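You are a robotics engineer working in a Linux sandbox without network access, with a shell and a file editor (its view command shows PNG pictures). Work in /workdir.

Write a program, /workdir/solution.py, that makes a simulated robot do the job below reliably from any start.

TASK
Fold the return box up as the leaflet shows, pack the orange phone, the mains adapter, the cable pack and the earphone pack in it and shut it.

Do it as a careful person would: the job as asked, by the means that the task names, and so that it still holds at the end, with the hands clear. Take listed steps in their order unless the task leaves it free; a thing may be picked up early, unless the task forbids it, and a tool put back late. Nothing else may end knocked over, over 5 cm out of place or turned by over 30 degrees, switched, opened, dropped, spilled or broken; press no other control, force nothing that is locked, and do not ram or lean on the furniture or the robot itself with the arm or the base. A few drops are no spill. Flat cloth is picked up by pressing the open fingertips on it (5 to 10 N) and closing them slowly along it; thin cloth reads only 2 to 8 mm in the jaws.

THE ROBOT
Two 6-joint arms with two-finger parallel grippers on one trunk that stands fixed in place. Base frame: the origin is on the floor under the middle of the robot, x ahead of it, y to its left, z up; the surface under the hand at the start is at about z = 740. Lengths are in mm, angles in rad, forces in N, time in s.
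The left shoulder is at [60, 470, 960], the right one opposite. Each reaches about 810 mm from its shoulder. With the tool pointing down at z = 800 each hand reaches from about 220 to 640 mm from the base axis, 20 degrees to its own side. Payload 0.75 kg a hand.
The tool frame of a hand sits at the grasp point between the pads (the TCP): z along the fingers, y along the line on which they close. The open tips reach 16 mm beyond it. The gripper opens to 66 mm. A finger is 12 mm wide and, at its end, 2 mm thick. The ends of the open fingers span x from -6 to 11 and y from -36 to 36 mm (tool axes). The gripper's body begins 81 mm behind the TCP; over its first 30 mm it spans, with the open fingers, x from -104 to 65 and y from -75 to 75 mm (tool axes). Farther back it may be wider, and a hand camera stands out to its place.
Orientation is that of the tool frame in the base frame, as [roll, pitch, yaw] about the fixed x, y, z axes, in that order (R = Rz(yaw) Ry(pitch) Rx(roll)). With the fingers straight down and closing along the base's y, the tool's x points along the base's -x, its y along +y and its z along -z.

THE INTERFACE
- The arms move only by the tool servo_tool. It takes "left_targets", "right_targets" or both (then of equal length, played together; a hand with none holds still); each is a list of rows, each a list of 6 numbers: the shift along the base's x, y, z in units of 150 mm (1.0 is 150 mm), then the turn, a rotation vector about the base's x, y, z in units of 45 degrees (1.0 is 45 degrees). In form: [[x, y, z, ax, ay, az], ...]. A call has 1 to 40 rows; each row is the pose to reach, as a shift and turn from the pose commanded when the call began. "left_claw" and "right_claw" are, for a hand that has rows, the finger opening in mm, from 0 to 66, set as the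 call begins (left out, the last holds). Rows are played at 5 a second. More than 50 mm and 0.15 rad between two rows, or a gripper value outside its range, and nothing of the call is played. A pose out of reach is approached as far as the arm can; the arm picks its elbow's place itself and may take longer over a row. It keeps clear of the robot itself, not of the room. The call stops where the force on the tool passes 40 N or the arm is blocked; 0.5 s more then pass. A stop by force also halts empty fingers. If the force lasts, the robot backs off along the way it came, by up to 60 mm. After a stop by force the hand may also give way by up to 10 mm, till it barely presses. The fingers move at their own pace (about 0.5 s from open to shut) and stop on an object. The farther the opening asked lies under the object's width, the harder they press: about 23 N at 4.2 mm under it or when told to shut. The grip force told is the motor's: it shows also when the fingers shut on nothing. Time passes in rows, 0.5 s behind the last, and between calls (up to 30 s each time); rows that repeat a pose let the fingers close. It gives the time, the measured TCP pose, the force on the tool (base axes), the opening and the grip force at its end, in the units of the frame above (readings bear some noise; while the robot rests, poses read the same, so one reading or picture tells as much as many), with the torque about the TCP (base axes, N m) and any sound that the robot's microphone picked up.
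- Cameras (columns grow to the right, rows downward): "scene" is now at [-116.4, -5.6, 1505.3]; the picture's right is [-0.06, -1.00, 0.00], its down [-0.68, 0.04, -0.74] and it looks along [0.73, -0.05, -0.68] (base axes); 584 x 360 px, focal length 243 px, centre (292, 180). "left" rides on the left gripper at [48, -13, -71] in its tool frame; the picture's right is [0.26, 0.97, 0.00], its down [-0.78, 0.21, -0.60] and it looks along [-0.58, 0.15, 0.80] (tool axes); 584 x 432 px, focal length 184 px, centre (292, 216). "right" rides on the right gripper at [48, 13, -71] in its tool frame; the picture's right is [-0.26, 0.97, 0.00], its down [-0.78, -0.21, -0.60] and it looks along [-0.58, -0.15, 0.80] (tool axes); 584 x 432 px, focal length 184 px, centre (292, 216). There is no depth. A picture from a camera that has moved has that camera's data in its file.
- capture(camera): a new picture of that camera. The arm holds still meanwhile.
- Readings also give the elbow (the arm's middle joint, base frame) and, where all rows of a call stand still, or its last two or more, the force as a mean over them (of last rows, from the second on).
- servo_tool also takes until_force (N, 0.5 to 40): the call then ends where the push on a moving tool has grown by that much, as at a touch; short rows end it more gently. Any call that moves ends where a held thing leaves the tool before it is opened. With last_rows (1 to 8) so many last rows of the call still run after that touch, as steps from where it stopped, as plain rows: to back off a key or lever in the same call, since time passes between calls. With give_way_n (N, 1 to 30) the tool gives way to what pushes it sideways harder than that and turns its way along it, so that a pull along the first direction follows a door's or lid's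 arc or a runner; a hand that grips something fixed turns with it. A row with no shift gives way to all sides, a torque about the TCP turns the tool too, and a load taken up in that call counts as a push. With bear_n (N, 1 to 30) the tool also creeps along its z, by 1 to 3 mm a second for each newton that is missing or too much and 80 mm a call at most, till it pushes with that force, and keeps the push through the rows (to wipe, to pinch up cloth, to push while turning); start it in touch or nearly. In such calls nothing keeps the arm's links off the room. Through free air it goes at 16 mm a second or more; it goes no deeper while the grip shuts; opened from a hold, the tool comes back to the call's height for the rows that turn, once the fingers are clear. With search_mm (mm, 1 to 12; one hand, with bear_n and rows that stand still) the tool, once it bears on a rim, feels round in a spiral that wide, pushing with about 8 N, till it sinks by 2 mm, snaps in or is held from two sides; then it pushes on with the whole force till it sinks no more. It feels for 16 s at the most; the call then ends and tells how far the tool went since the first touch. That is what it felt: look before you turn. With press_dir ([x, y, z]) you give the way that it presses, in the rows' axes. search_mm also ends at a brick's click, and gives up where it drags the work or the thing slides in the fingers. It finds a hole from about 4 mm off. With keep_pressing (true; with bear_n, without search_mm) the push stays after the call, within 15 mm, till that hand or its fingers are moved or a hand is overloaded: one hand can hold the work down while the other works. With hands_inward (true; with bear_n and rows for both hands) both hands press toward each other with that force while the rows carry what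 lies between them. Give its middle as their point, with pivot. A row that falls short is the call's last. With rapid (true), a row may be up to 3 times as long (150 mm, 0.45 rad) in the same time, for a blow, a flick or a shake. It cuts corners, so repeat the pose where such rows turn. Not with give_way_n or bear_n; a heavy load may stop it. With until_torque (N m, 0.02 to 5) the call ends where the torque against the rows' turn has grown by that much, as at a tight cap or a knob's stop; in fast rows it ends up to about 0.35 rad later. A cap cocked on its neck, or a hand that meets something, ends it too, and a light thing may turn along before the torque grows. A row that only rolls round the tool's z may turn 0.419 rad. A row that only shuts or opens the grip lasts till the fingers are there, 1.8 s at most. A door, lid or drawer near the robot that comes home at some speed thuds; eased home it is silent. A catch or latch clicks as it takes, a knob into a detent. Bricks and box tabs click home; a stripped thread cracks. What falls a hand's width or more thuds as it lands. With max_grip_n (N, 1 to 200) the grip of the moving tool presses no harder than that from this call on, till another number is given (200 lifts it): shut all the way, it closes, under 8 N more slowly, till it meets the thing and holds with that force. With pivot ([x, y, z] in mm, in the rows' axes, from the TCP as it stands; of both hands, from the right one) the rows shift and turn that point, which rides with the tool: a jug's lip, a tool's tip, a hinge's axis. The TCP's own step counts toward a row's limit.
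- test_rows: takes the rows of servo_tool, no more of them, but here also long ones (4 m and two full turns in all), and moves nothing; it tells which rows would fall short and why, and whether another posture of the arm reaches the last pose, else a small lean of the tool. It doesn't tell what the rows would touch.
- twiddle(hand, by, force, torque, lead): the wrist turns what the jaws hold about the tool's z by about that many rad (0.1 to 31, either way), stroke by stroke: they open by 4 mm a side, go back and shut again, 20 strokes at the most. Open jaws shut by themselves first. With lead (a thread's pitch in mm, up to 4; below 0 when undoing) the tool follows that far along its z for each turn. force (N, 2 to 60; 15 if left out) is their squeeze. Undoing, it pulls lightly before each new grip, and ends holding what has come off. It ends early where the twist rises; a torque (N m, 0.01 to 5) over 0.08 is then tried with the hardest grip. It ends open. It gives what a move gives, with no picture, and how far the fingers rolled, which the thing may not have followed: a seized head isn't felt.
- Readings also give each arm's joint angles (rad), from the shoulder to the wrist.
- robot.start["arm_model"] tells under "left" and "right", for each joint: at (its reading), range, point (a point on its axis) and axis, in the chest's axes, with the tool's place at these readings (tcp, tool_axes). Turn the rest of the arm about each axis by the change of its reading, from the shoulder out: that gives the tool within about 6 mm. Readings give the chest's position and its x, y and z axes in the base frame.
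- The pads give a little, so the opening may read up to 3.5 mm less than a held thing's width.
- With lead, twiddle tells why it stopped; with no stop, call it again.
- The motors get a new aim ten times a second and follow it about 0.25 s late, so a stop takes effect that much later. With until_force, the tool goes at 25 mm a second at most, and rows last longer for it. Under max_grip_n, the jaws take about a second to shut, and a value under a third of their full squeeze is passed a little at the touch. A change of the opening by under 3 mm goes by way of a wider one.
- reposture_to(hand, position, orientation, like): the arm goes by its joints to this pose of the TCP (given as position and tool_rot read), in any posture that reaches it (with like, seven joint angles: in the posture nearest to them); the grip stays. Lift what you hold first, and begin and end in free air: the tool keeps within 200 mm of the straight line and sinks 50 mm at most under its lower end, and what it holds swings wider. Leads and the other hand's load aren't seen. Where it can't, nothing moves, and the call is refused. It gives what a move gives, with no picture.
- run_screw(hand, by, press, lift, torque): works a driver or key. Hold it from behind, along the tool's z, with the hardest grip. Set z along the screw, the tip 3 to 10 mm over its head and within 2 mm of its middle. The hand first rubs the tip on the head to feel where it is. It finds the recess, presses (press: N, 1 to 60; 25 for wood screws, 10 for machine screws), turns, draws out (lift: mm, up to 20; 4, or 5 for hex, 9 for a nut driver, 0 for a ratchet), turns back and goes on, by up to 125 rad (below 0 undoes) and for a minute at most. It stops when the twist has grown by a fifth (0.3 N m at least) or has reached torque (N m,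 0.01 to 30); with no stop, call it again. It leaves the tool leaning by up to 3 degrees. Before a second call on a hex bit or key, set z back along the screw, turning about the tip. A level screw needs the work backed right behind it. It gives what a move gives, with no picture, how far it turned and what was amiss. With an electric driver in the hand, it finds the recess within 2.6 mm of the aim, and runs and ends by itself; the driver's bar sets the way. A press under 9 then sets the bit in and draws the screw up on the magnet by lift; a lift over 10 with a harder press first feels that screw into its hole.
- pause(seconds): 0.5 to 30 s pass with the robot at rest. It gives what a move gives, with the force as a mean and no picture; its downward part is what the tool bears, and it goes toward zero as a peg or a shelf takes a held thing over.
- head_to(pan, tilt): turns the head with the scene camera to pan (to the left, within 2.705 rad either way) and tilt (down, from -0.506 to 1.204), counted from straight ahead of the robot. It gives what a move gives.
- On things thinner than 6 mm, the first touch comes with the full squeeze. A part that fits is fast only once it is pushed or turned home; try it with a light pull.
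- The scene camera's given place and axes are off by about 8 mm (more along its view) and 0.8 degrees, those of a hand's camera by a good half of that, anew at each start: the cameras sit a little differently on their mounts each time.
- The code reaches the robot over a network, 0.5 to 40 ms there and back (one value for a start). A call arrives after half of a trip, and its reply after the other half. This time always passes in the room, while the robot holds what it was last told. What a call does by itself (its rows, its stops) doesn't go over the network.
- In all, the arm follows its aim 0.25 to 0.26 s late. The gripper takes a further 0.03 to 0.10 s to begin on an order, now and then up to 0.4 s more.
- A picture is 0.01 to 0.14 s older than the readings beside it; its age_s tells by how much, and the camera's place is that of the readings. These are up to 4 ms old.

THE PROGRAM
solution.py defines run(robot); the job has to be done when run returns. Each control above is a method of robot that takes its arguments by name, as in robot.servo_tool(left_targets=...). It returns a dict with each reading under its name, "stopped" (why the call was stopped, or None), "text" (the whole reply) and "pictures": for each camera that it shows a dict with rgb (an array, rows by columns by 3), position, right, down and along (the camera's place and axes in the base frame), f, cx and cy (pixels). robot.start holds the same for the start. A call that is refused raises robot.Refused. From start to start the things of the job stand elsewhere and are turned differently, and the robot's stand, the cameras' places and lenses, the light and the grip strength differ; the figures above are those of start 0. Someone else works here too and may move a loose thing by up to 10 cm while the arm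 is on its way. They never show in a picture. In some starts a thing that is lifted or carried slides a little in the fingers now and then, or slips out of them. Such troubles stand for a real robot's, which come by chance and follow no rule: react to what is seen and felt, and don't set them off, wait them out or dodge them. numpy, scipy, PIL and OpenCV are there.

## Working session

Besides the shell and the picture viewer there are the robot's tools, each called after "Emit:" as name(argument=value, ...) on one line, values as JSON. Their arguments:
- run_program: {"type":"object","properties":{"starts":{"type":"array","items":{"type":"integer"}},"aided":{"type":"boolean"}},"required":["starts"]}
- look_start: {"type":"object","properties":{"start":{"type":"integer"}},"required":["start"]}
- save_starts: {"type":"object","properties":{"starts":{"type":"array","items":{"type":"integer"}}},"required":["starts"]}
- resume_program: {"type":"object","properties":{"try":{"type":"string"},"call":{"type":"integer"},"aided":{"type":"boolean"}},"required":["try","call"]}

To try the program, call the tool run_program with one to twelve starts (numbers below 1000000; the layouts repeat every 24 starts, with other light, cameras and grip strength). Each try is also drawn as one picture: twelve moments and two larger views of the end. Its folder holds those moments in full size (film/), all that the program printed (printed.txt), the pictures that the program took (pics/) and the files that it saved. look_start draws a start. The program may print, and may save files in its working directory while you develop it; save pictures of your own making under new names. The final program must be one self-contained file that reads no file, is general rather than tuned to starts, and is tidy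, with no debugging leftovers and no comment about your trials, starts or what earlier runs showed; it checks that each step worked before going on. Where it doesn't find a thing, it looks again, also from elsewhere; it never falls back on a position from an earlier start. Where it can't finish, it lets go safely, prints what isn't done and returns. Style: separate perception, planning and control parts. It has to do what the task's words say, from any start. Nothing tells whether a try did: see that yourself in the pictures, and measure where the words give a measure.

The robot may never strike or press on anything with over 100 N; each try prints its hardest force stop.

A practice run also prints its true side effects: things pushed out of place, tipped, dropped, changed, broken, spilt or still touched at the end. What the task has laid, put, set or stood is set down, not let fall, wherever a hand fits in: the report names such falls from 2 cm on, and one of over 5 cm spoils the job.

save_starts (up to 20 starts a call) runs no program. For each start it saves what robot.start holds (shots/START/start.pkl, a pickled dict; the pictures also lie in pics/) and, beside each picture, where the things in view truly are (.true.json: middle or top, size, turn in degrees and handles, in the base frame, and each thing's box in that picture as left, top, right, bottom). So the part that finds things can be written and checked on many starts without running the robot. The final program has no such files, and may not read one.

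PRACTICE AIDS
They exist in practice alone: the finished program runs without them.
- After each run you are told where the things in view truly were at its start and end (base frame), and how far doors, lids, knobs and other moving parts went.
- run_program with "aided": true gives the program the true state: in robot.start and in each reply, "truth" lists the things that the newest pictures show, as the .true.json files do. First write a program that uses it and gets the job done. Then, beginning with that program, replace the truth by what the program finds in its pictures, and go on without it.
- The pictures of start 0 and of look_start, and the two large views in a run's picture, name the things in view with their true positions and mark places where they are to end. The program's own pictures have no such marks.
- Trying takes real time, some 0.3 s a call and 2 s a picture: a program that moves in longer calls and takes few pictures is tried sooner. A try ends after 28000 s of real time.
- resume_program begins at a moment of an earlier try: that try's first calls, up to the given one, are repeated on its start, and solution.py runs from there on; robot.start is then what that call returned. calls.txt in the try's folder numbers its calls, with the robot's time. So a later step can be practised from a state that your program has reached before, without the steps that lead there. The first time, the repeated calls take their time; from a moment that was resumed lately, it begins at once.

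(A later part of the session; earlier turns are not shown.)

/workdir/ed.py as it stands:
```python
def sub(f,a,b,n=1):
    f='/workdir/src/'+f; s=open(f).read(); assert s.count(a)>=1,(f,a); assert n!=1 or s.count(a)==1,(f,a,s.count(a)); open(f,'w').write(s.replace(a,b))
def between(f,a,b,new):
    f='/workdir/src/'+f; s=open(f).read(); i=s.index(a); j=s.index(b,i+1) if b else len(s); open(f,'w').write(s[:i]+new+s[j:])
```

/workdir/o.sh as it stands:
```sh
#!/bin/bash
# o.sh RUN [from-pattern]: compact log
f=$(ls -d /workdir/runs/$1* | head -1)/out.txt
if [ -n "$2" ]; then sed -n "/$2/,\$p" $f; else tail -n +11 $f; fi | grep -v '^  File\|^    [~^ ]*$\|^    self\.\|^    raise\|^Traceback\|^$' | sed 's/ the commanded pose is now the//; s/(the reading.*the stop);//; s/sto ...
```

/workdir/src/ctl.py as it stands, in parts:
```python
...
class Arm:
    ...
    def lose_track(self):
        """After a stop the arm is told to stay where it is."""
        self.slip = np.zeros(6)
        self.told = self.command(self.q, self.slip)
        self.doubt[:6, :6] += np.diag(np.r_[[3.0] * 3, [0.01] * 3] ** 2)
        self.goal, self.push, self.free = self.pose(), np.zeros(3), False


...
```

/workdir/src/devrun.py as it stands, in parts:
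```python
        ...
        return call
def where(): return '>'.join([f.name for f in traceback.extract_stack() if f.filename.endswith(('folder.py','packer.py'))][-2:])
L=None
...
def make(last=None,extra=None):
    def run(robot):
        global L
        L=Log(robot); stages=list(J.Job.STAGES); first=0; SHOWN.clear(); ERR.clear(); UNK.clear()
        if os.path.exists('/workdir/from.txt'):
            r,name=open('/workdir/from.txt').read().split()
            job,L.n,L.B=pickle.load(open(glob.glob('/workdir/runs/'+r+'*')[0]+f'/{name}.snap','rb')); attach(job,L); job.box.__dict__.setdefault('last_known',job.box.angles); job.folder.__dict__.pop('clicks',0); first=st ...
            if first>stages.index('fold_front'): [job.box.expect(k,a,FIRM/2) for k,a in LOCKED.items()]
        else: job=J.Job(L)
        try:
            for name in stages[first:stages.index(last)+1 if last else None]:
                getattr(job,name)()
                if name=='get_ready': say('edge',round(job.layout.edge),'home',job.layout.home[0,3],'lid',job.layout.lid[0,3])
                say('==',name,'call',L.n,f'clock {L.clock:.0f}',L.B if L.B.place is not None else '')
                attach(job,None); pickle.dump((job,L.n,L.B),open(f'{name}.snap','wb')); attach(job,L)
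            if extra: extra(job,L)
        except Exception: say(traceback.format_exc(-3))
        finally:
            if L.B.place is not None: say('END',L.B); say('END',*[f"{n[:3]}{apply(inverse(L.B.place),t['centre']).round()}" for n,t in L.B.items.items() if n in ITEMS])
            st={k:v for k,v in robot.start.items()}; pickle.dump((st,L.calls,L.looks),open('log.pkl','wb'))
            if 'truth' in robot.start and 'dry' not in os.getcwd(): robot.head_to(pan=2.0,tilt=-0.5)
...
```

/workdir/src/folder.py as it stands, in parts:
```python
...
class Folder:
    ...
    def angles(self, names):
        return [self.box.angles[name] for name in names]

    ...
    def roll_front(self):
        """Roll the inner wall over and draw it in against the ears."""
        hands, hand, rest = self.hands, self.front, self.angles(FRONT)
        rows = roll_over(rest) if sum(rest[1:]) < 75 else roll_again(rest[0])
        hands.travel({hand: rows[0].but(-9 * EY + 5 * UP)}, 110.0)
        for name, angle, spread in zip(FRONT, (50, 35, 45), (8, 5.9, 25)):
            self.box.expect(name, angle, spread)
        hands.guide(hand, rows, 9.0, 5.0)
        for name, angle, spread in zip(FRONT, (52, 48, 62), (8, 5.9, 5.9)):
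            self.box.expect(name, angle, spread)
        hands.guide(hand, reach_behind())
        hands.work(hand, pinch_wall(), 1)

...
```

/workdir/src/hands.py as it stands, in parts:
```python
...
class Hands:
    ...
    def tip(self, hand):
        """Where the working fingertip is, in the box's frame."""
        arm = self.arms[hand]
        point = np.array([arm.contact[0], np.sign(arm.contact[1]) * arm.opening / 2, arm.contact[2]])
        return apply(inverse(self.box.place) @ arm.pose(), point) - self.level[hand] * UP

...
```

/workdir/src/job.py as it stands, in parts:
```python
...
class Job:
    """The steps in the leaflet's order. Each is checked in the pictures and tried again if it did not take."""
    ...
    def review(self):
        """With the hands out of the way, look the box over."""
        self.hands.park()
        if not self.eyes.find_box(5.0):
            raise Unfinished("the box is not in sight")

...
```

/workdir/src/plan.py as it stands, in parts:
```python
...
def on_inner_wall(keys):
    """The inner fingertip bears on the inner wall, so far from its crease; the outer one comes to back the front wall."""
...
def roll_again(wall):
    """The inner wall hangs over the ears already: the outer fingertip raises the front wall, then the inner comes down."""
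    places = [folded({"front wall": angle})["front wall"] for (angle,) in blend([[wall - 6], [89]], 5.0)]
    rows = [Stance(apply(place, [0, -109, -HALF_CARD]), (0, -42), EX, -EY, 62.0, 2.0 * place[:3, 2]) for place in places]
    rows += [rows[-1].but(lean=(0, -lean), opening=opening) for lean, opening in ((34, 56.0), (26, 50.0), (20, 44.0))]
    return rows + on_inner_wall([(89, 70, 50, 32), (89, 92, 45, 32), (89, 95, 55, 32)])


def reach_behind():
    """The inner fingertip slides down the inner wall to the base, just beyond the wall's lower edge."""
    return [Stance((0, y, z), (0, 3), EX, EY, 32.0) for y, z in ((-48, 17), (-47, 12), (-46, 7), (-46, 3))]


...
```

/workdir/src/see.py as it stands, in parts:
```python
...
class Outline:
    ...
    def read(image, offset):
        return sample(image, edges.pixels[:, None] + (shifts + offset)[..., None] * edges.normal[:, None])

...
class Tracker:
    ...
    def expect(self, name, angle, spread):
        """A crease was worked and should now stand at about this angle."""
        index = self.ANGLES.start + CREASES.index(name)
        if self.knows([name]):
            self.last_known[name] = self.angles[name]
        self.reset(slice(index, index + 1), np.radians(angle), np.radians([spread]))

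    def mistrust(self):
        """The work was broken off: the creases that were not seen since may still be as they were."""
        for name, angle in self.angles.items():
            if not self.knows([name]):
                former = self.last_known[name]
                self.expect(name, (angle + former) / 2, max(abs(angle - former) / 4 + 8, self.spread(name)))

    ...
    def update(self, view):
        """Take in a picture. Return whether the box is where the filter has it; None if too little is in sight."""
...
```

```bash
cd /workdir && python - <<'E'
from ed import *
sub('plan.py','on_inner_wall([(89, 70, 50, 32), (89, 92, 45, 32), (89, 95, 55, 32)])','on_inner_wall([(89, 55, 60, 32), (89, 75, 55, 37), (89, 95, 55, 40)])')
sub('plan.py','def reach_behind():','def reach_behind(top):')
sub('plan.py','((-48, 17), (-47, 12), (-46, 7), (-46, 3))]','((-48, 17), (-47, 12), (-46, 7), (-46, 3)) if z < top]')
sub('folder.py','reach_behind())','reach_behind(rows[-1].tip[2]))')
sub('devrun.py',"r,name=open('/workdir/from.txt').read().split()","r,name,*loose=open('/workdir/from.txt').read().split()")
sub('devrun.py',"        else: job=J.Job(L)\n","""            if loose:
                L.n=int(loose[0]); L.B.update(robot.start); job.hands.holder=None
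                for a in job.arms.arm.values(): a.read(robot.start); a.lose_track()
                for k,a in L.B.angles.items(): job.box.expect(k,a,3.0)
                job.box.mistrust(); job.review()
        else: job=J.Job(L)
""")
E
cat > solution.py <<'E'
import sys; sys.path.insert(0,'/workdir/src')
import devrun
run=devrun.make('fold_front')
E
echo "080_start111 fold_ears 408" > from.txt; grep -n "def mistrust" -A12 src/see.py; grep -n "def expect" -A12 src/see.py
```

```text
263:    def mistrust(self):
264-        """The work was broken off: the creases that were not seen since may still be as they were."""
265-        for name, angle in self.angles.items():
266-            if not self.knows([name]):
267-                former = self.last_known[name]
268-                self.expect(name, (angle + former) / 2, max(abs(angle - former) / 4 + 8, self.spread(name)))
269-
270-    def loosen(self, shift):
271-        """The box may have slid by about so many mm, and its creases and the joints' errors may have crept."""
272-        self.doubt[self.PLACE, self.PLACE] += np.diag(np.square([shift, shift, shift / 170]))
273-        self.doubt[:12, :12] += np.diag(np.tile([0.0004] * 3 + [0.0012] * 3, 2) ** 2)
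274-        creeping = [angle > 3 and FIRM < self.spread(name) < 3.5 for name, angle in self.angles.items()]
275-        self.doubt[self.ANGLES, self.ANGLES] += np.diag(np.radians(1.5) ** 2 * np.array(creeping))
256:    def expect(self, name, angle, spread):
257-        """A crease was worked and should now stand at about this angle."""
258-        index = self.ANGLES.start + CREASES.index(name)
259-        if self.knows([name]):
260-            self.last_known[name] = self.angles[name]
261-        self.reset(slice(index, index + 1), np.radians(angle), np.radians([spread]))
262-
263-    def mistrust(self):
264-        """The work was broken off: the creases that were not seen since may still be as they were."""
265-        for name, angle in self.angles.items():
266-            if not self.knows([name]):
267-                former = self.last_known[name]
268-                self.expect(name, (angle + former) / 2, max(abs(angle - former) / 4 + 8, self.spread(name)))
```

Emit:
resume_program(try="080_start111", call=408, aided=true)

```text
start 111: the program ran to its end; ended at 657 s after 63 calls; force stops 0; side effects: none; picture: runs/082_start111/film.png
truly, at the start (base frame, mm): return box middle [398.0, -25.0, 741.0], turned 9.0 degrees; orange phone middle [464.0, 307.0, 748.0], turned -92.0 degrees; return box inside top [397.0, -23.0, 743.0], turned 9.0 degrees; mains adapter middle [344.0, 356.0, 751.0], turned 96.0 degrees; cable pack middle [437.0, -404.0, 750.0], turned -6.0 degrees; earphone pack middle [316.0, -311.0, 749.0], turned 17.0 degrees; return box back wall middle [383.0, 72.0, 741.0], turned to -0.0 degrees (shut 90.0, open 0.0); return box lid middle [368.0, 165.0, 741.0], turned to 0.0 degrees (shut 90.0, open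 0.0); return box left back ear middle [261.0, 53.0, 741.0], turned to 0.0 degrees (shut 90.0, open 0.0); return box left lid wing middle [256.0, 151.0, 741.0], turned to 0.0 degrees (shut 90.0, open 0.0); return box left front ear middle [291.0, -143.0, 741.0], turned to -0.0 degrees (shut 90.0, open 0.0); return box lid flap middle [355.0, 253.0, 741.0], turned to 0.0 degrees (shut 90.0, open 0.0); return box left side middle [276.0, -44.0, 741.0], turned to 0.0 degrees (shut 90.0, open 0.0); return box right lid wing middle [480.0, 185.0, 741.0], turned to 0.0 degrees (shut 90.0, open 0.0); return box right back ear middle [505.0, 91.0, 741.0], turned to 0.0 degrees (shut 90.0, open 0.0); return box front wall middle [413.0, -123.0, 741.0], turned to -0.0 degrees (shut 90.0, open 0.0)
truly, at the end (base frame, mm): return box middle [412.0, -13.0, 741.0], turned 0.0 degrees; return box inside top [412.0, -11.0, 743.0], turned 0.0 degrees; cable pack middle [437.0, -404.0, 750.0], turned -6.0 degrees; earphone pack middle [316.0, -311.0, 749.0], turned 17.0 degrees; return box wall top middle [412.0, -84.0, 791.0], turned to 83.5 degrees (shut 90.0, open 0.0); return box front wall middle [412.0, -87.0, 766.0], turned to 89.4 degrees (shut 90.0, open 0.0); return box inner wall middle [412.0, -80.0, 767.0], turned to 95.6 degrees (shut 90.0, open 0.0); return box back wall middle [412.0, 86.0, 742.0], turned to 0.0 degrees (shut 90.0, open 0.0); return box left back ear middle [340.0, 59.0, 767.0], turned to 86.9 degrees (shut 90.0, open 0.0)
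truly, parts that move: return box back wall turns from 90 (shut) to 0 (open) degrees: -0 at the start, -1.7 to 1.3 on the way, 0 at the end; return box lid turns from 90 (shut) to 0 (open) degrees: 0 at the start, -0.6 to 1.1 on the way, -0 at the end; return box left back ear turns from 90 (shut) to 0 (open) degrees: 0 at the start, 0 to 87.5 on the way, 86.9 at the end; return box left lid wing turns from 90 (shut) to 0 (open) degrees: 0 at the start, 0 to 0.4 on the way, 0.4 at the end; return box left front ear turns from 90 (shut) to 0 (open) degrees: -0 at the start, -0 to -0 on the way, -0 at the end; return box lid flap turns from 90 (shut) to 0 (open) degrees: 0 at the start, 0 to 1.2 on the way, 1.1 at the end; return box left side turns from 90 (shut) to 0 (open) degrees: 0 at the start, 0 to 88.9 on the way, 88.9 at the end; return box right lid wing turns from 90 (shut) to 0 (open) degrees: 0 at the start, 0 to 0.2 on the way, 0.2 at the end
```

```bash
cd /workdir && cat runs/082*/out.txt | cut -c1-200; python tr.py 082 436 475 right FW WT IW
```

```text
  410s 248/0.98 e5,2,0.4 FW54:51 WT48:49 IW70:70 NS85?:85 NFE84?:83~3 NBE88?:84 FS85?:91 FFE86?:86~3 FBE91?:89 
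- lock the front wall @410
  423r 106/0.77 e5,3,-0.1 NS88:85 FS88:89 fold_front
  !447 STOP stopped in row 1 (right hand): the held thing left the tool; the commanded pose is now the fold_front>roll_front
  !452 STOP stopped in row 1 (right hand): the held thing left the tool; the commanded pose is now the fold_front>roll_front
  !455 STOP stopped in row 1 (right hand): the held thing left the tool; the commanded pose is now the fold_front>roll_front
  !465 heard click, click fold_front>seat_tabs
  470s 333/0.89 e3,-2,0.5 FW89:87 WT84:85 IW96:98 NFE84?:89 
== fold_front call 470 clock 654 [412 -13 0.2] FW89 WT84 IW96 flap1 NS89? NFE84? NBE87? FS89? FFE86? FBE90?
END [412 -13 0.2] FW89 WT84 IW96 flap1 NS89? NFE84? NBE87? FS89? FFE86? FBE90?
END ora[-97. 380.   6.] mai[ 67. 369.  10.] cab[ -24. -391.    8.] ear[  97. -298.    8.]
436 roll_front -2,-79,34 -2,-33,76 w63 F 10,-16,5 91/48/66 t-26.2,34.3 b409,-12
437 roll_front -1,-79,34 -3,-33,66 w56 F 11,-15,4 91/48/66 t-26.1,34.2 b409,-12
438 roll_front -2,-79,34 -3,-33,57 w51 F 8,-16,1 91/48/66 t-26.1,34.2 b409,-12
439 roll_front -1,-79,34 -2,-36,50 w45 F 7,-17,1 91/48/66 t-26.1,34.1 b410,-11
440 roll_front 3,-80,31 3,-41,42 w41 F 8,-13,3 89/48/66 t-27.2,35.6 b410,-11
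441 roll_front 4,-79,27 4,-42,37 w39 F 10,-13,3 90/46/75 t-29.6,29.7 b410,-11
442 roll_front 4,-79,26 3,-41,35 w39 F 14,-17,4 91/49/74 t-29.8,27.5 b410,-11
443 roll_front 3,-79,24 2,-39,33 w41 F 12,-17,4 91/50/74 t-30.2,26.7 b410,-11
444 roll_front 1,-79,23 1,-39,30 w41 F 11,-15,5 91/53/74 t-31.3,24.7 b410,-11
445 roll_front 1,-80,20 1,-40,25 w41 F 10,-14,4 88/56/78 t-35.6,22.5 b410,-11
446 roll_front 1,-80,17 1,-45,20 w34 F 10,-14,4 88/59/85 t-41.1,16.8 b410,-11
447 roll_front 1,-82,12 1,-47,15 w35 F -10,11,-2 88/61/87 t-44.2,14.0 b410,-11
448 roll_front 2,-80,13 2,-48,15 w32 F 12,-16,4 88/61/89 t-44.9,13.5 b410,-11
449 roll_front 2,-81,14 2,-49,13 w32 F 11,-13,2 88/62/90 t-46.3,12.4 b410,-11
450 roll_front 1,-81,11 1,-49,9 w32 F 10,-12,5 88/62/89 t-45.8,12.7 b410,-11
451 roll_front -0,-81,8 -1,-48,7 w33 F 2,-5,8 88/62/88 t-44.8,13.2 b410,-11
452 roll_front -0,-81,5 -1,-55,4 w26 F 4,-5,-0 88/66/95 t-52.5,8.7 b411,-11
453 roll_front 0,-82,4 0,-57,2 w26 F -0,-4,9 89/67/96 t-54.4,7.9 b411,-10
454 roll_front 1,-80,3 1,-58,2 w22 F -13,14,-4 89/69/96 t-55.7,7.2 b411,-10
455 roll_front 2,-82,3 1,-62,2 w20 F 4,-6,4 89/70/100 t-59.2,6.1 b411,-10
456 roll_front 1,-81,3 1,-62,2 w18 F -5,3,-5 89/70/100 t-59.3,6.1 b411,-10
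457 roll_front 4,-81,7 4,-66,7 w14 F -10,10,-6 90/69/106 t-63.5,5.5 b411,-10
458 roll_front 4,-80,7 4,-70,7 w10 F -15,15,-10 90/70/110 t-67.5,5.1 b411,-10
459 seat_tabs 4,-79,8 3,-71,8 w8 F -16,17,-4 90/69/111 t-67.4,5.2 b411,-11
460 seat_tabs 4,-80,8 4,-70,8 w9 F -13,15,-4 90/69/111 t-67.5,5.2 b411,-11
461 seat_tabs 4,-80,2 4,-70,2 w9 F -0,1,14 90/72/108 t-67.5,4.9 b411,-11
462 seat_tabs 3,-92,3 3,-69,2 w23 F 0,-2,20 90/72/107 t-66.4,4.9 b411,-11
463 seat_tabs 5,-89,62 4,-65,62 w24 F 3,-3,-7 90/72/107 t-66.4,4.9 b411,-11
464 seat_tabs 5,-73,63 w0 F 9,-9,1 90/72/107 t-66.4,4.9 b411,-11
465 seat_tabs 3,-72,65 w0 F 1,-1,-6 89/84/96 t-66.4,3.6 b411,-11
466  3,-73,98 w0 F 3,-2,-7 89/84/96 t-66.4,3.6 b411,-11
467  4,-70,99 w0 F -2,3,-5 89/84/96 t-66.4,3.6 b413,-13
468  3,-70,100 w0 F -3,3,-5 89/84/96 t-66.4,3.6 b412,-13
469  89,-453,228 89,-387,228 w66 F -8,2,0 89/84/96 t-66.4,3.6 b412,-13
```

```bash
cd /workdir && python tr.py 080_start105 790 828 right BW lid flap; ./o.sh 080_start105 "== pack" | head -40
```

```text
790 bring_lid -36,-77,28 30,-77,27 w66 F 2,-3,4 40/6/63  b373,-5
791 bring_lid -34,-69,28 32,-68,27 w66 F 3,-2,4 40/9/63  b373,-14
792 bring_lid -33,-60,28 33,-57,27 w66 F 2,-2,1 40/11/63  b373,-23
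793 bring_lid -31,-55,27 35,-49,27 w66 F 2,-2,2 40/24/63  b372,-30
794 bring_lid -36,-80,27 30,-80,27 w66 F 2,-2,2 91/36/63  b373,-2
795 bring_lid -35,-80,27 31,-80,27 w66 F 2,-1,3 91/49/63  b373,-2
796 bring_lid -36,-80,27 30,-80,27 w66 F 2,-1,3 91/54/63  b373,-2
797 tuck_flap -36,-140,40 30,-141,40 w66 F -8,7,-7 91/55/63  b373,-2
798 tuck_flap -35,-142,134 31,-142,134 w66 F 2,-1,-8 91/55/63  b373,-2
799 tuck_flap -2,-102,135 -0,-56,138 w46 F 11,-14,-2 91/56/63  b373,-2
800 tuck_flap -1,-102,132 -0,-56,135 w46 F -6,7,4 91/56/63  b373,-2
802 tuck_flap -14,-72,135 -14,-26,129 w46 F 13,-35,2 91/53/63  b376,-1
803 tuck_flap -3,-61,130 -3,-16,125 w46 F 10,-17,-1 90/51/63  b371,1
804 tuck_flap -3,-61,130 -3,-15,125 w46 F 9,-15,0 90/51/63  b371,1
805 tuck_flap -3,-61,130 -3,-15,125 w46 F 9,-14,1 90/51/63  b371,1
806 tuck_flap -3,-56,130 -3,-10,125 w46 F 8,-12,1 91/48/65  b371,-4
807 tuck_flap 1,-53,97 1,-13,103 w41 F -12,12,0 89/61/99  b366,-5
808 tuck_flap 1,-46,92 2,-13,103 w35 F -10,12,-1 86/64/112  b366,-5
809 tuck_flap 2,-41,89 2,-13,102 w31 F -10,9,-2 87/64/125  b365,-5
810 tuck_flap 2,-35,88 3,-12,102 w27 F -11,7,1 89/60/137  b365,-6
811 tuck_flap 2,-37,80 3,-16,95 w26 F 0,0,-3 91/64/141  b364,-7
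812 tuck_flap 3,-38,68 3,-17,84 w27 F 0,-0,5 90/70/140  b364,-7
813 tuck_flap 3,-39,59 3,-19,76 w26 F 2,-1,4 91/74/142  b364,-7
814 tuck_flap 2,-40,52 3,-20,71 w27 F -1,1,4 91/78/142  b364,-7
815 tuck_flap 2,-51,50 3,-21,66 w34 F 4,-4,2 91/80/129  b364,-9
816 tuck_flap 2,-59,58 3,-19,69 w41 F 9,-10,2 91/78/110  b365,-9
817 tuck_flap 2,-68,63 2,-19,68 w48 F 8,-12,2 91/79/97  b365,-9
818 tuck_flap 1,-80,49 2,-23,49 w58 F 1,-1,6 91/90/90  b365,-9
819 tuck_flap 1,-81,48 2,-23,48 w58 F 1,-2,5 91/91/90  b365,-9
820 press_lid 1,-78,97 2,-20,98 w58 F 1,-3,-6 85/70/81  b364,-10
821 press_lid -30,-47,109 32,-25,111 w66 F -4,-7,13 84/70/135  b373,-8
822 press_lid -31,-57,90 31,-34,93 w66 F -3,-2,-0 86/81/118  b374,-6
823  -31,-59,90 30,-34,93 w66 F -3,-2,-2 86/76/84  b371,-5
824  -31,-59,90 30,-34,93 w66 F -3,0,-1 86/76/82  b370,-4
825  -30,-58,90 31,-34,93 w66 F -2,-0,-1 86/75/82  b368,-3
826  -24,-74,134 37,-50,137 w66 F -12,8,-4 51/52/81  b368,-3
827  -24,-74,134 37,-50,137 w66 F -11,7,-4 51/52/81  b368,-3
828  147,-440,228 131,-376,228 w66 F 0,1,-8 51/52/81  b368,-3
== pack call 781 clock 1205 [373 -1 359.2] FW90 WT81 IW98? BW40 lid6 flap63 NS89? NFE90? NBE98? nw101 FS89? FFE90? FBE94? fw100
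- shut the box @781
  784r 180/0.79 e5,3,0.6 bring_lid
  801r 65/1.00 e1,2,0.5 BW91:91 lid56:55 tuck_flap
  !822 STOP row 4 (right hand): the arm was blocked (hand on something outside); the comman shut>press_lid
  !! shut the box: row 4 (right hand): the arm was blocked (hand on something outside); measured one
  830s 313/0.80 e7,2,-1.1 BW51:51 lid52:37 flap81:79~5 NBE89?:97~3 FS89?:94 FBE89?:99 
- shut the box @830
  833r 151/0.84 e4,3,-0.5 flap81:93 bring_lid
  !844 STOP row 2 (left hand): the force on the tool passed its limit at 40 N (the readings shut>bring_lid
  !! shut the box: row 2 (left hand): the force on the tool passed its limit at 40 N  measured one
  852s 330/0.90 e6,4,0.5 lid53:58 flap81:85~3 NS92?:88 NBE98?:97~3 FS92?:96 
- shut the box @852
  855r 156/0.85 e5,2,-0.3 bring_lid
  !867 STOP row 2 (left hand): the force on the tool passed its limit at 40 N (the readings shut>bring_lid
  !! shut the box: row 2 (left hand): the force on the tool passed its limit at 40 N  measured one
  875s 335/0.90 e5,3,0.3 BW55?:48 FBE99?:99~4 
- shut the box @875
  878r 153/0.88 e5,1,-0.2 bring_lid
  !890 STOP row 3 (left hand): the force on the tool passed its limit at 40 N (the readings shut>bring_lid
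  !! shut the box: row 3 (left hand): the force on the tool passed its limit at 40 N  measured one
  897s 335/0.90 e9,-4,-0.0 BW68?:48 NBE114?:96~3 nw104?:100 
    return _step(s,task,done,w,*a,**k)
job.Unfinished: could not shut the box
END [390 -18 9.2] FW90 WT81 IW98 BW68? lid53 flap80 NS92? NFE90 NBE114? nw104? FS92? FFE90? FBE99? fw101
END ora[-29. -32.  10.] mai[ 54. -31.  12.] cab[-40.  14.  12.] ear[40. 16. 10.]
```

```bash
cd /workdir && for r in 080_start120 080_start112; do echo == $r; python tr.py $r 600 1100 right BW lid flap | grep "tuck\|press_lid" | head -24;  python tr.py $r 600 1100 left BW lid flap | grep "tuck\|press_lid" | head -24; done | cut -c1-110 | awk '{print}' | grep -v ",8[0-9],2[0-9] " ; ls -d runs/07[0-9]*
```

```text
== 080_start120
764 tuck_flap 0,22,82 w0 F 5,5,5 90/60/63  b386,-1
765 tuck_flap 0,22,82 w0 F 4,4,6 90/60/63  b386,-1
766 tuck_flap 0,22,82 w0 F 4,4,5 90/60/63  b386,-1
767 tuck_flap 0,22,81 w0 F 4,4,5 90/60/63  b386,-1
769 tuck_flap -2,25,81 w0 F 2,4,5 90/61/63  b386,-1
770 tuck_flap -0,97,87 w0 F -8,-7,-6 85/63/63  b386,-1
771 tuck_flap -33,93,70 32,93,70 w66 F 8,6,4 85/63/63  b386,-1
772 tuck_flap -34,93,28 32,93,28 w66 F 0,2,5 85/62/63  b386,-1
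764 tuck_flap 32,-143,38 -34,-144,39 w66 F -9,6,-7 90/60/63  b386,-1
765 tuck_flap 33,-145,134 -33,-145,134 w66 F 2,-0,-7 90/60/63  b386,-1
766 tuck_flap 1,-60,139 0,-106,136 w46 F 10,-13,-2 90/60/63  b386,-1
767 tuck_flap 1,-59,137 1,-105,134 w46 F -12,13,-0 90/60/63  b386,-1
769 tuck_flap -0,-20,114 -0,-66,114 w46 F 10,-14,-1 90/61/63  b386,-1
770 tuck_flap -0,-20,114 -0,-66,114 w46 F 10,-15,-1 85/63/63  b386,-1
771 tuck_flap -0,-20,114 -0,-66,114 w46 F 9,-12,-0 85/63/63  b386,-1
772 tuck_flap -0,-19,114 -0,-65,114 w46 F 8,-12,-1 85/62/63  b386,-1
773 tuck_flap -0,-18,114 -0,-64,114 w46 F 6,-10,-0 90/57/63  b386,-0
774 tuck_flap 2,-21,103 2,-62,98 w41 F -10,11,-0 90/62/74  b386,0
775 tuck_flap 3,-22,102 3,-56,92 w36 F -9,10,0 90/64/95  b386,0
776 tuck_flap 3,-23,102 3,-52,89 w32 F -10,7,-1 89/66/106  b386,0
777 tuck_flap 3,-23,103 3,-47,89 w28 F -8,5,-1 86/69/113  b387,1
778 tuck_flap 3,-27,96 3,-49,80 w27 F -8,6,-1 86/73/113  b387,1
779 tuck_flap 3,-30,86 3,-51,69 w27 F -2,-1,6 86/77/113  b387,1
780 tuck_flap 3,-33,78 3,-54,60 w27 F -3,-2,5 86/81/112  b387,1
781 tuck_flap 3,-33,73 3,-54,53 w29 F -2,-0,4 86/82/110  b387,1
782 tuck_flap 2,-31,69 2,-63,52 w36 F 3,-5,3 87/84/92  b386,3
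783 tuck_flap 2,-31,69 2,-70,58 w41 F 8,-10,1 87/84/92  b386,4
784 tuck_flap 1,-30,69 1,-79,65 w48 F 9,-12,1 87/84/92  b386,4
785 tuck_flap 1,-31,51 -0,-88,51 w56 F -2,2,7 89/91/89  b386,5
786 tuck_flap 1,-31,50 0,-88,50 w57 F -1,0,6 89/92/88  b386,5
787 press_lid -0,-31,100 -1,-88,100 w57 F -0,0,-6 89/92/88  b386,5
788 press_lid 33,-34,103 -33,-34,104 w66 F 1,0,2 89/92/88  b386,5
== 080_start112
689 tuck_flap -4,25,87 w0 F 6,5,6 90/54/67  b380,-7
690 tuck_flap -4,25,87 w0 F 4,6,5 90/55/67  b380,-7
691 tuck_flap -5,24,86 w0 F 4,4,5 90/55/67  b380,-7
692 tuck_flap -5,24,86 w0 F 3,4,5 90/55/67  b380,-7
694 tuck_flap -6,27,86 w0 F 3,4,3 90/56/67  b380,-7
695 tuck_flap -4,100,90 w0 F -7,-6,-6 87/54/67  b380,-7
696 tuck_flap -36,92,74 30,92,74 w66 F 7,6,2 87/54/67  b380,-7
697 tuck_flap -35,90,32 31,91,32 w66 F 6,5,5 87/54/67  b380,-7
698 tuck_flap -37,82,30 29,83,30 w66 F 7,9,4 90/48/72  b380,-4
699 tuck_flap -37,82,30 29,82,30 w66 F 6,8,4 90/62/89  b380,-4
700 tuck_flap -37,82,30 29,82,30 w66 F 5,9,4 90/64/103  b380,-4
701 tuck_flap -38,82,30 28,83,30 w66 F 5,8,4 89/66/115  b380,-4
706 tuck_flap -37,82,30 29,83,30 w66 F 4,5,4 90/78/125  b380,-3
709 tuck_flap -37,85,30 29,85,30 w66 F 3,2,3 87/82/94  b379,1
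710 tuck_flap -38,85,30 28,86,30 w66 F 3,2,3 89/92/88  b379,1
711 tuck_flap -38,85,30 28,85,30 w66 F 2,2,2 89/92/88  b379,1
712 press_lid -38,85,30 28,86,30 w66 F 3,2,2 89/92/88  b379,2
713 press_lid -38,85,30 28,86,30 w66 F 1,2,1 89/92/88  b379,2
689 tuck_flap 33,-142,38 -32,-142,38 w66 F -8,7,-7 90/54/67  b380,-7
690 tuck_flap 33,-143,133 -33,-144,133 w66 F 1,-1,-7 90/55/67  b380,-7
691 tuck_flap 0,-58,141 1,-104,137 w46 F 10,-12,-1 90/55/67  b380,-7
692 tuck_flap -0,-58,134 0,-104,130 w46 F 1,-4,2 90/55/67  b380,-7
694 tuck_flap -0,-12,124 0,-58,129 w46 F 12,-19,-2 90/56/67  b380,-7
695 tuck_flap 0,-11,124 1,-57,128 w46 F 10,-17,-1 87/54/67  b380,-7
696 tuck_flap 0,-11,124 1,-57,129 w46 F 10,-14,-2 87/54/67  b380,-7
697 tuck_flap 0,-11,124 1,-56,129 w46 F 8,-12,-0 87/54/67  b380,-7
698 tuck_flap 0,-8,125 1,-54,129 w46 F 7,-11,-0 90/48/72  b380,-4
699 tuck_flap 1,-20,103 2,-59,97 w40 F -12,12,-1 90/62/89  b380,-4
700 tuck_flap 2,-20,103 2,-55,93 w36 F -10,10,-0 90/64/103  b380,-4
701 tuck_flap 2,-22,103 2,-51,90 w31 F -9,7,-1 89/66/115  b380,-4
702 tuck_flap 3,-22,102 3,-46,88 w28 F -10,5,-0 87/69/123  b380,-3
703 tuck_flap 2,-23,97 2,-45,81 w28 F -8,8,-0 89/66/125  b380,-3
704 tuck_flap 3,-26,88 3,-48,71 w28 F -2,-1,5 90/71/125  b380,-3
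705 tuck_flap 3,-29,79 3,-50,61 w28 F -3,-0,6 90/75/124  b380,-3
706 tuck_flap 3,-30,72 3,-51,53 w28 F -3,0,4 90/78/125  b380,-3
707 tuck_flap 2,-27,70 2,-57,54 w34 F 7,-8,3 88/81/108  b379,0
708 tuck_flap 1,-27,72 1,-65,61 w40 F 8,-10,2 87/82/93  b379,0
709 tuck_flap 1,-25,71 1,-73,67 w48 F 9,-11,3 87/82/94  b379,1
710 tuck_flap 1,-27,50 2,-85,50 w57 F -1,3,6 89/92/88  b379,1
711 tuck_flap 1,-27,50 2,-85,49 w58 F -0,1,5 89/92/88  b379,1
712 press_lid -1,-27,99 -1,-84,99 w58 F -2,1,-6 89/92/88  b379,2
713 press_lid 33,-31,104 -33,-31,104 w66 F -2,3,4 89/92/88  b379,2
runs/070_start0
runs/071_start0
runs/072_start0
runs/072_start9
runs/073_start0
runs/073_start14
runs/073_start9
runs/074_start0
runs/074_start14
runs/074_start9
runs/075_start0
runs/075_start14
runs/075_start9
runs/076_start14
runs/077_start14
runs/078_start105
runs/078_start111
runs/078_start112
runs/078_start115
runs/078_start120
runs/078_start97
```

```bash
cd /workdir && python tr.py 080_start105 833 846 left BW lid flap nw fw NBE FBE; python rp.py 080_start105 830 852 >/dev/null
```

```text
834 bring_lid -54,397,226 -68,461,227 w66 F -5,-2,1 51/52/81/89/99/89/99  b368,-3
835 bring_lid -53,397,226 -68,461,227 w66 F -5,-2,0 51/52/81/89/99/89/99  b368,-3
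836 bring_lid -53,397,238 -68,461,237 w66 F 0,-1,-8 51/52/81/89/99/89/99  b368,-3
837 bring_lid -2,189,238 w0 F 3,7,-2 51/52/81/89/99/89/99  b368,-3
838 bring_lid 1,188,142 w0 F -1,-2,4 51/52/81/89/99/89/99  b368,-2
839 bring_lid -1,107,150 w0 F 4,9,1 51/52/81/89/99/89/99  b368,-2
840 bring_lid -2,75,154 w0 F 5,10,1 51/52/81/89/99/89/99  b369,-4
841 bring_lid -2,45,151 w0 F 4,10,1 51/58/81/89/99/89/99  b369,-8
842 bring_lid -3,32,144 w0 F 6,20,17 51/61/81/89/105/89/105  b373,-13
843 bring_lid -2,28,134 w0 F 2,8,32 66/61/81/89/106/89/107  b375,-8
844 bring_lid -4,30,128 w0 F -2,-3,0 68/60/81/89/108/89/108  b378,-10
845  -4,30,128 w0 F -2,-3,-0 68/60/81/89/108/89/108  b378,-10
846  5,59,155 w0 F -6,-10,-5 68/55/81/89/101/89/101  b377,-3
```

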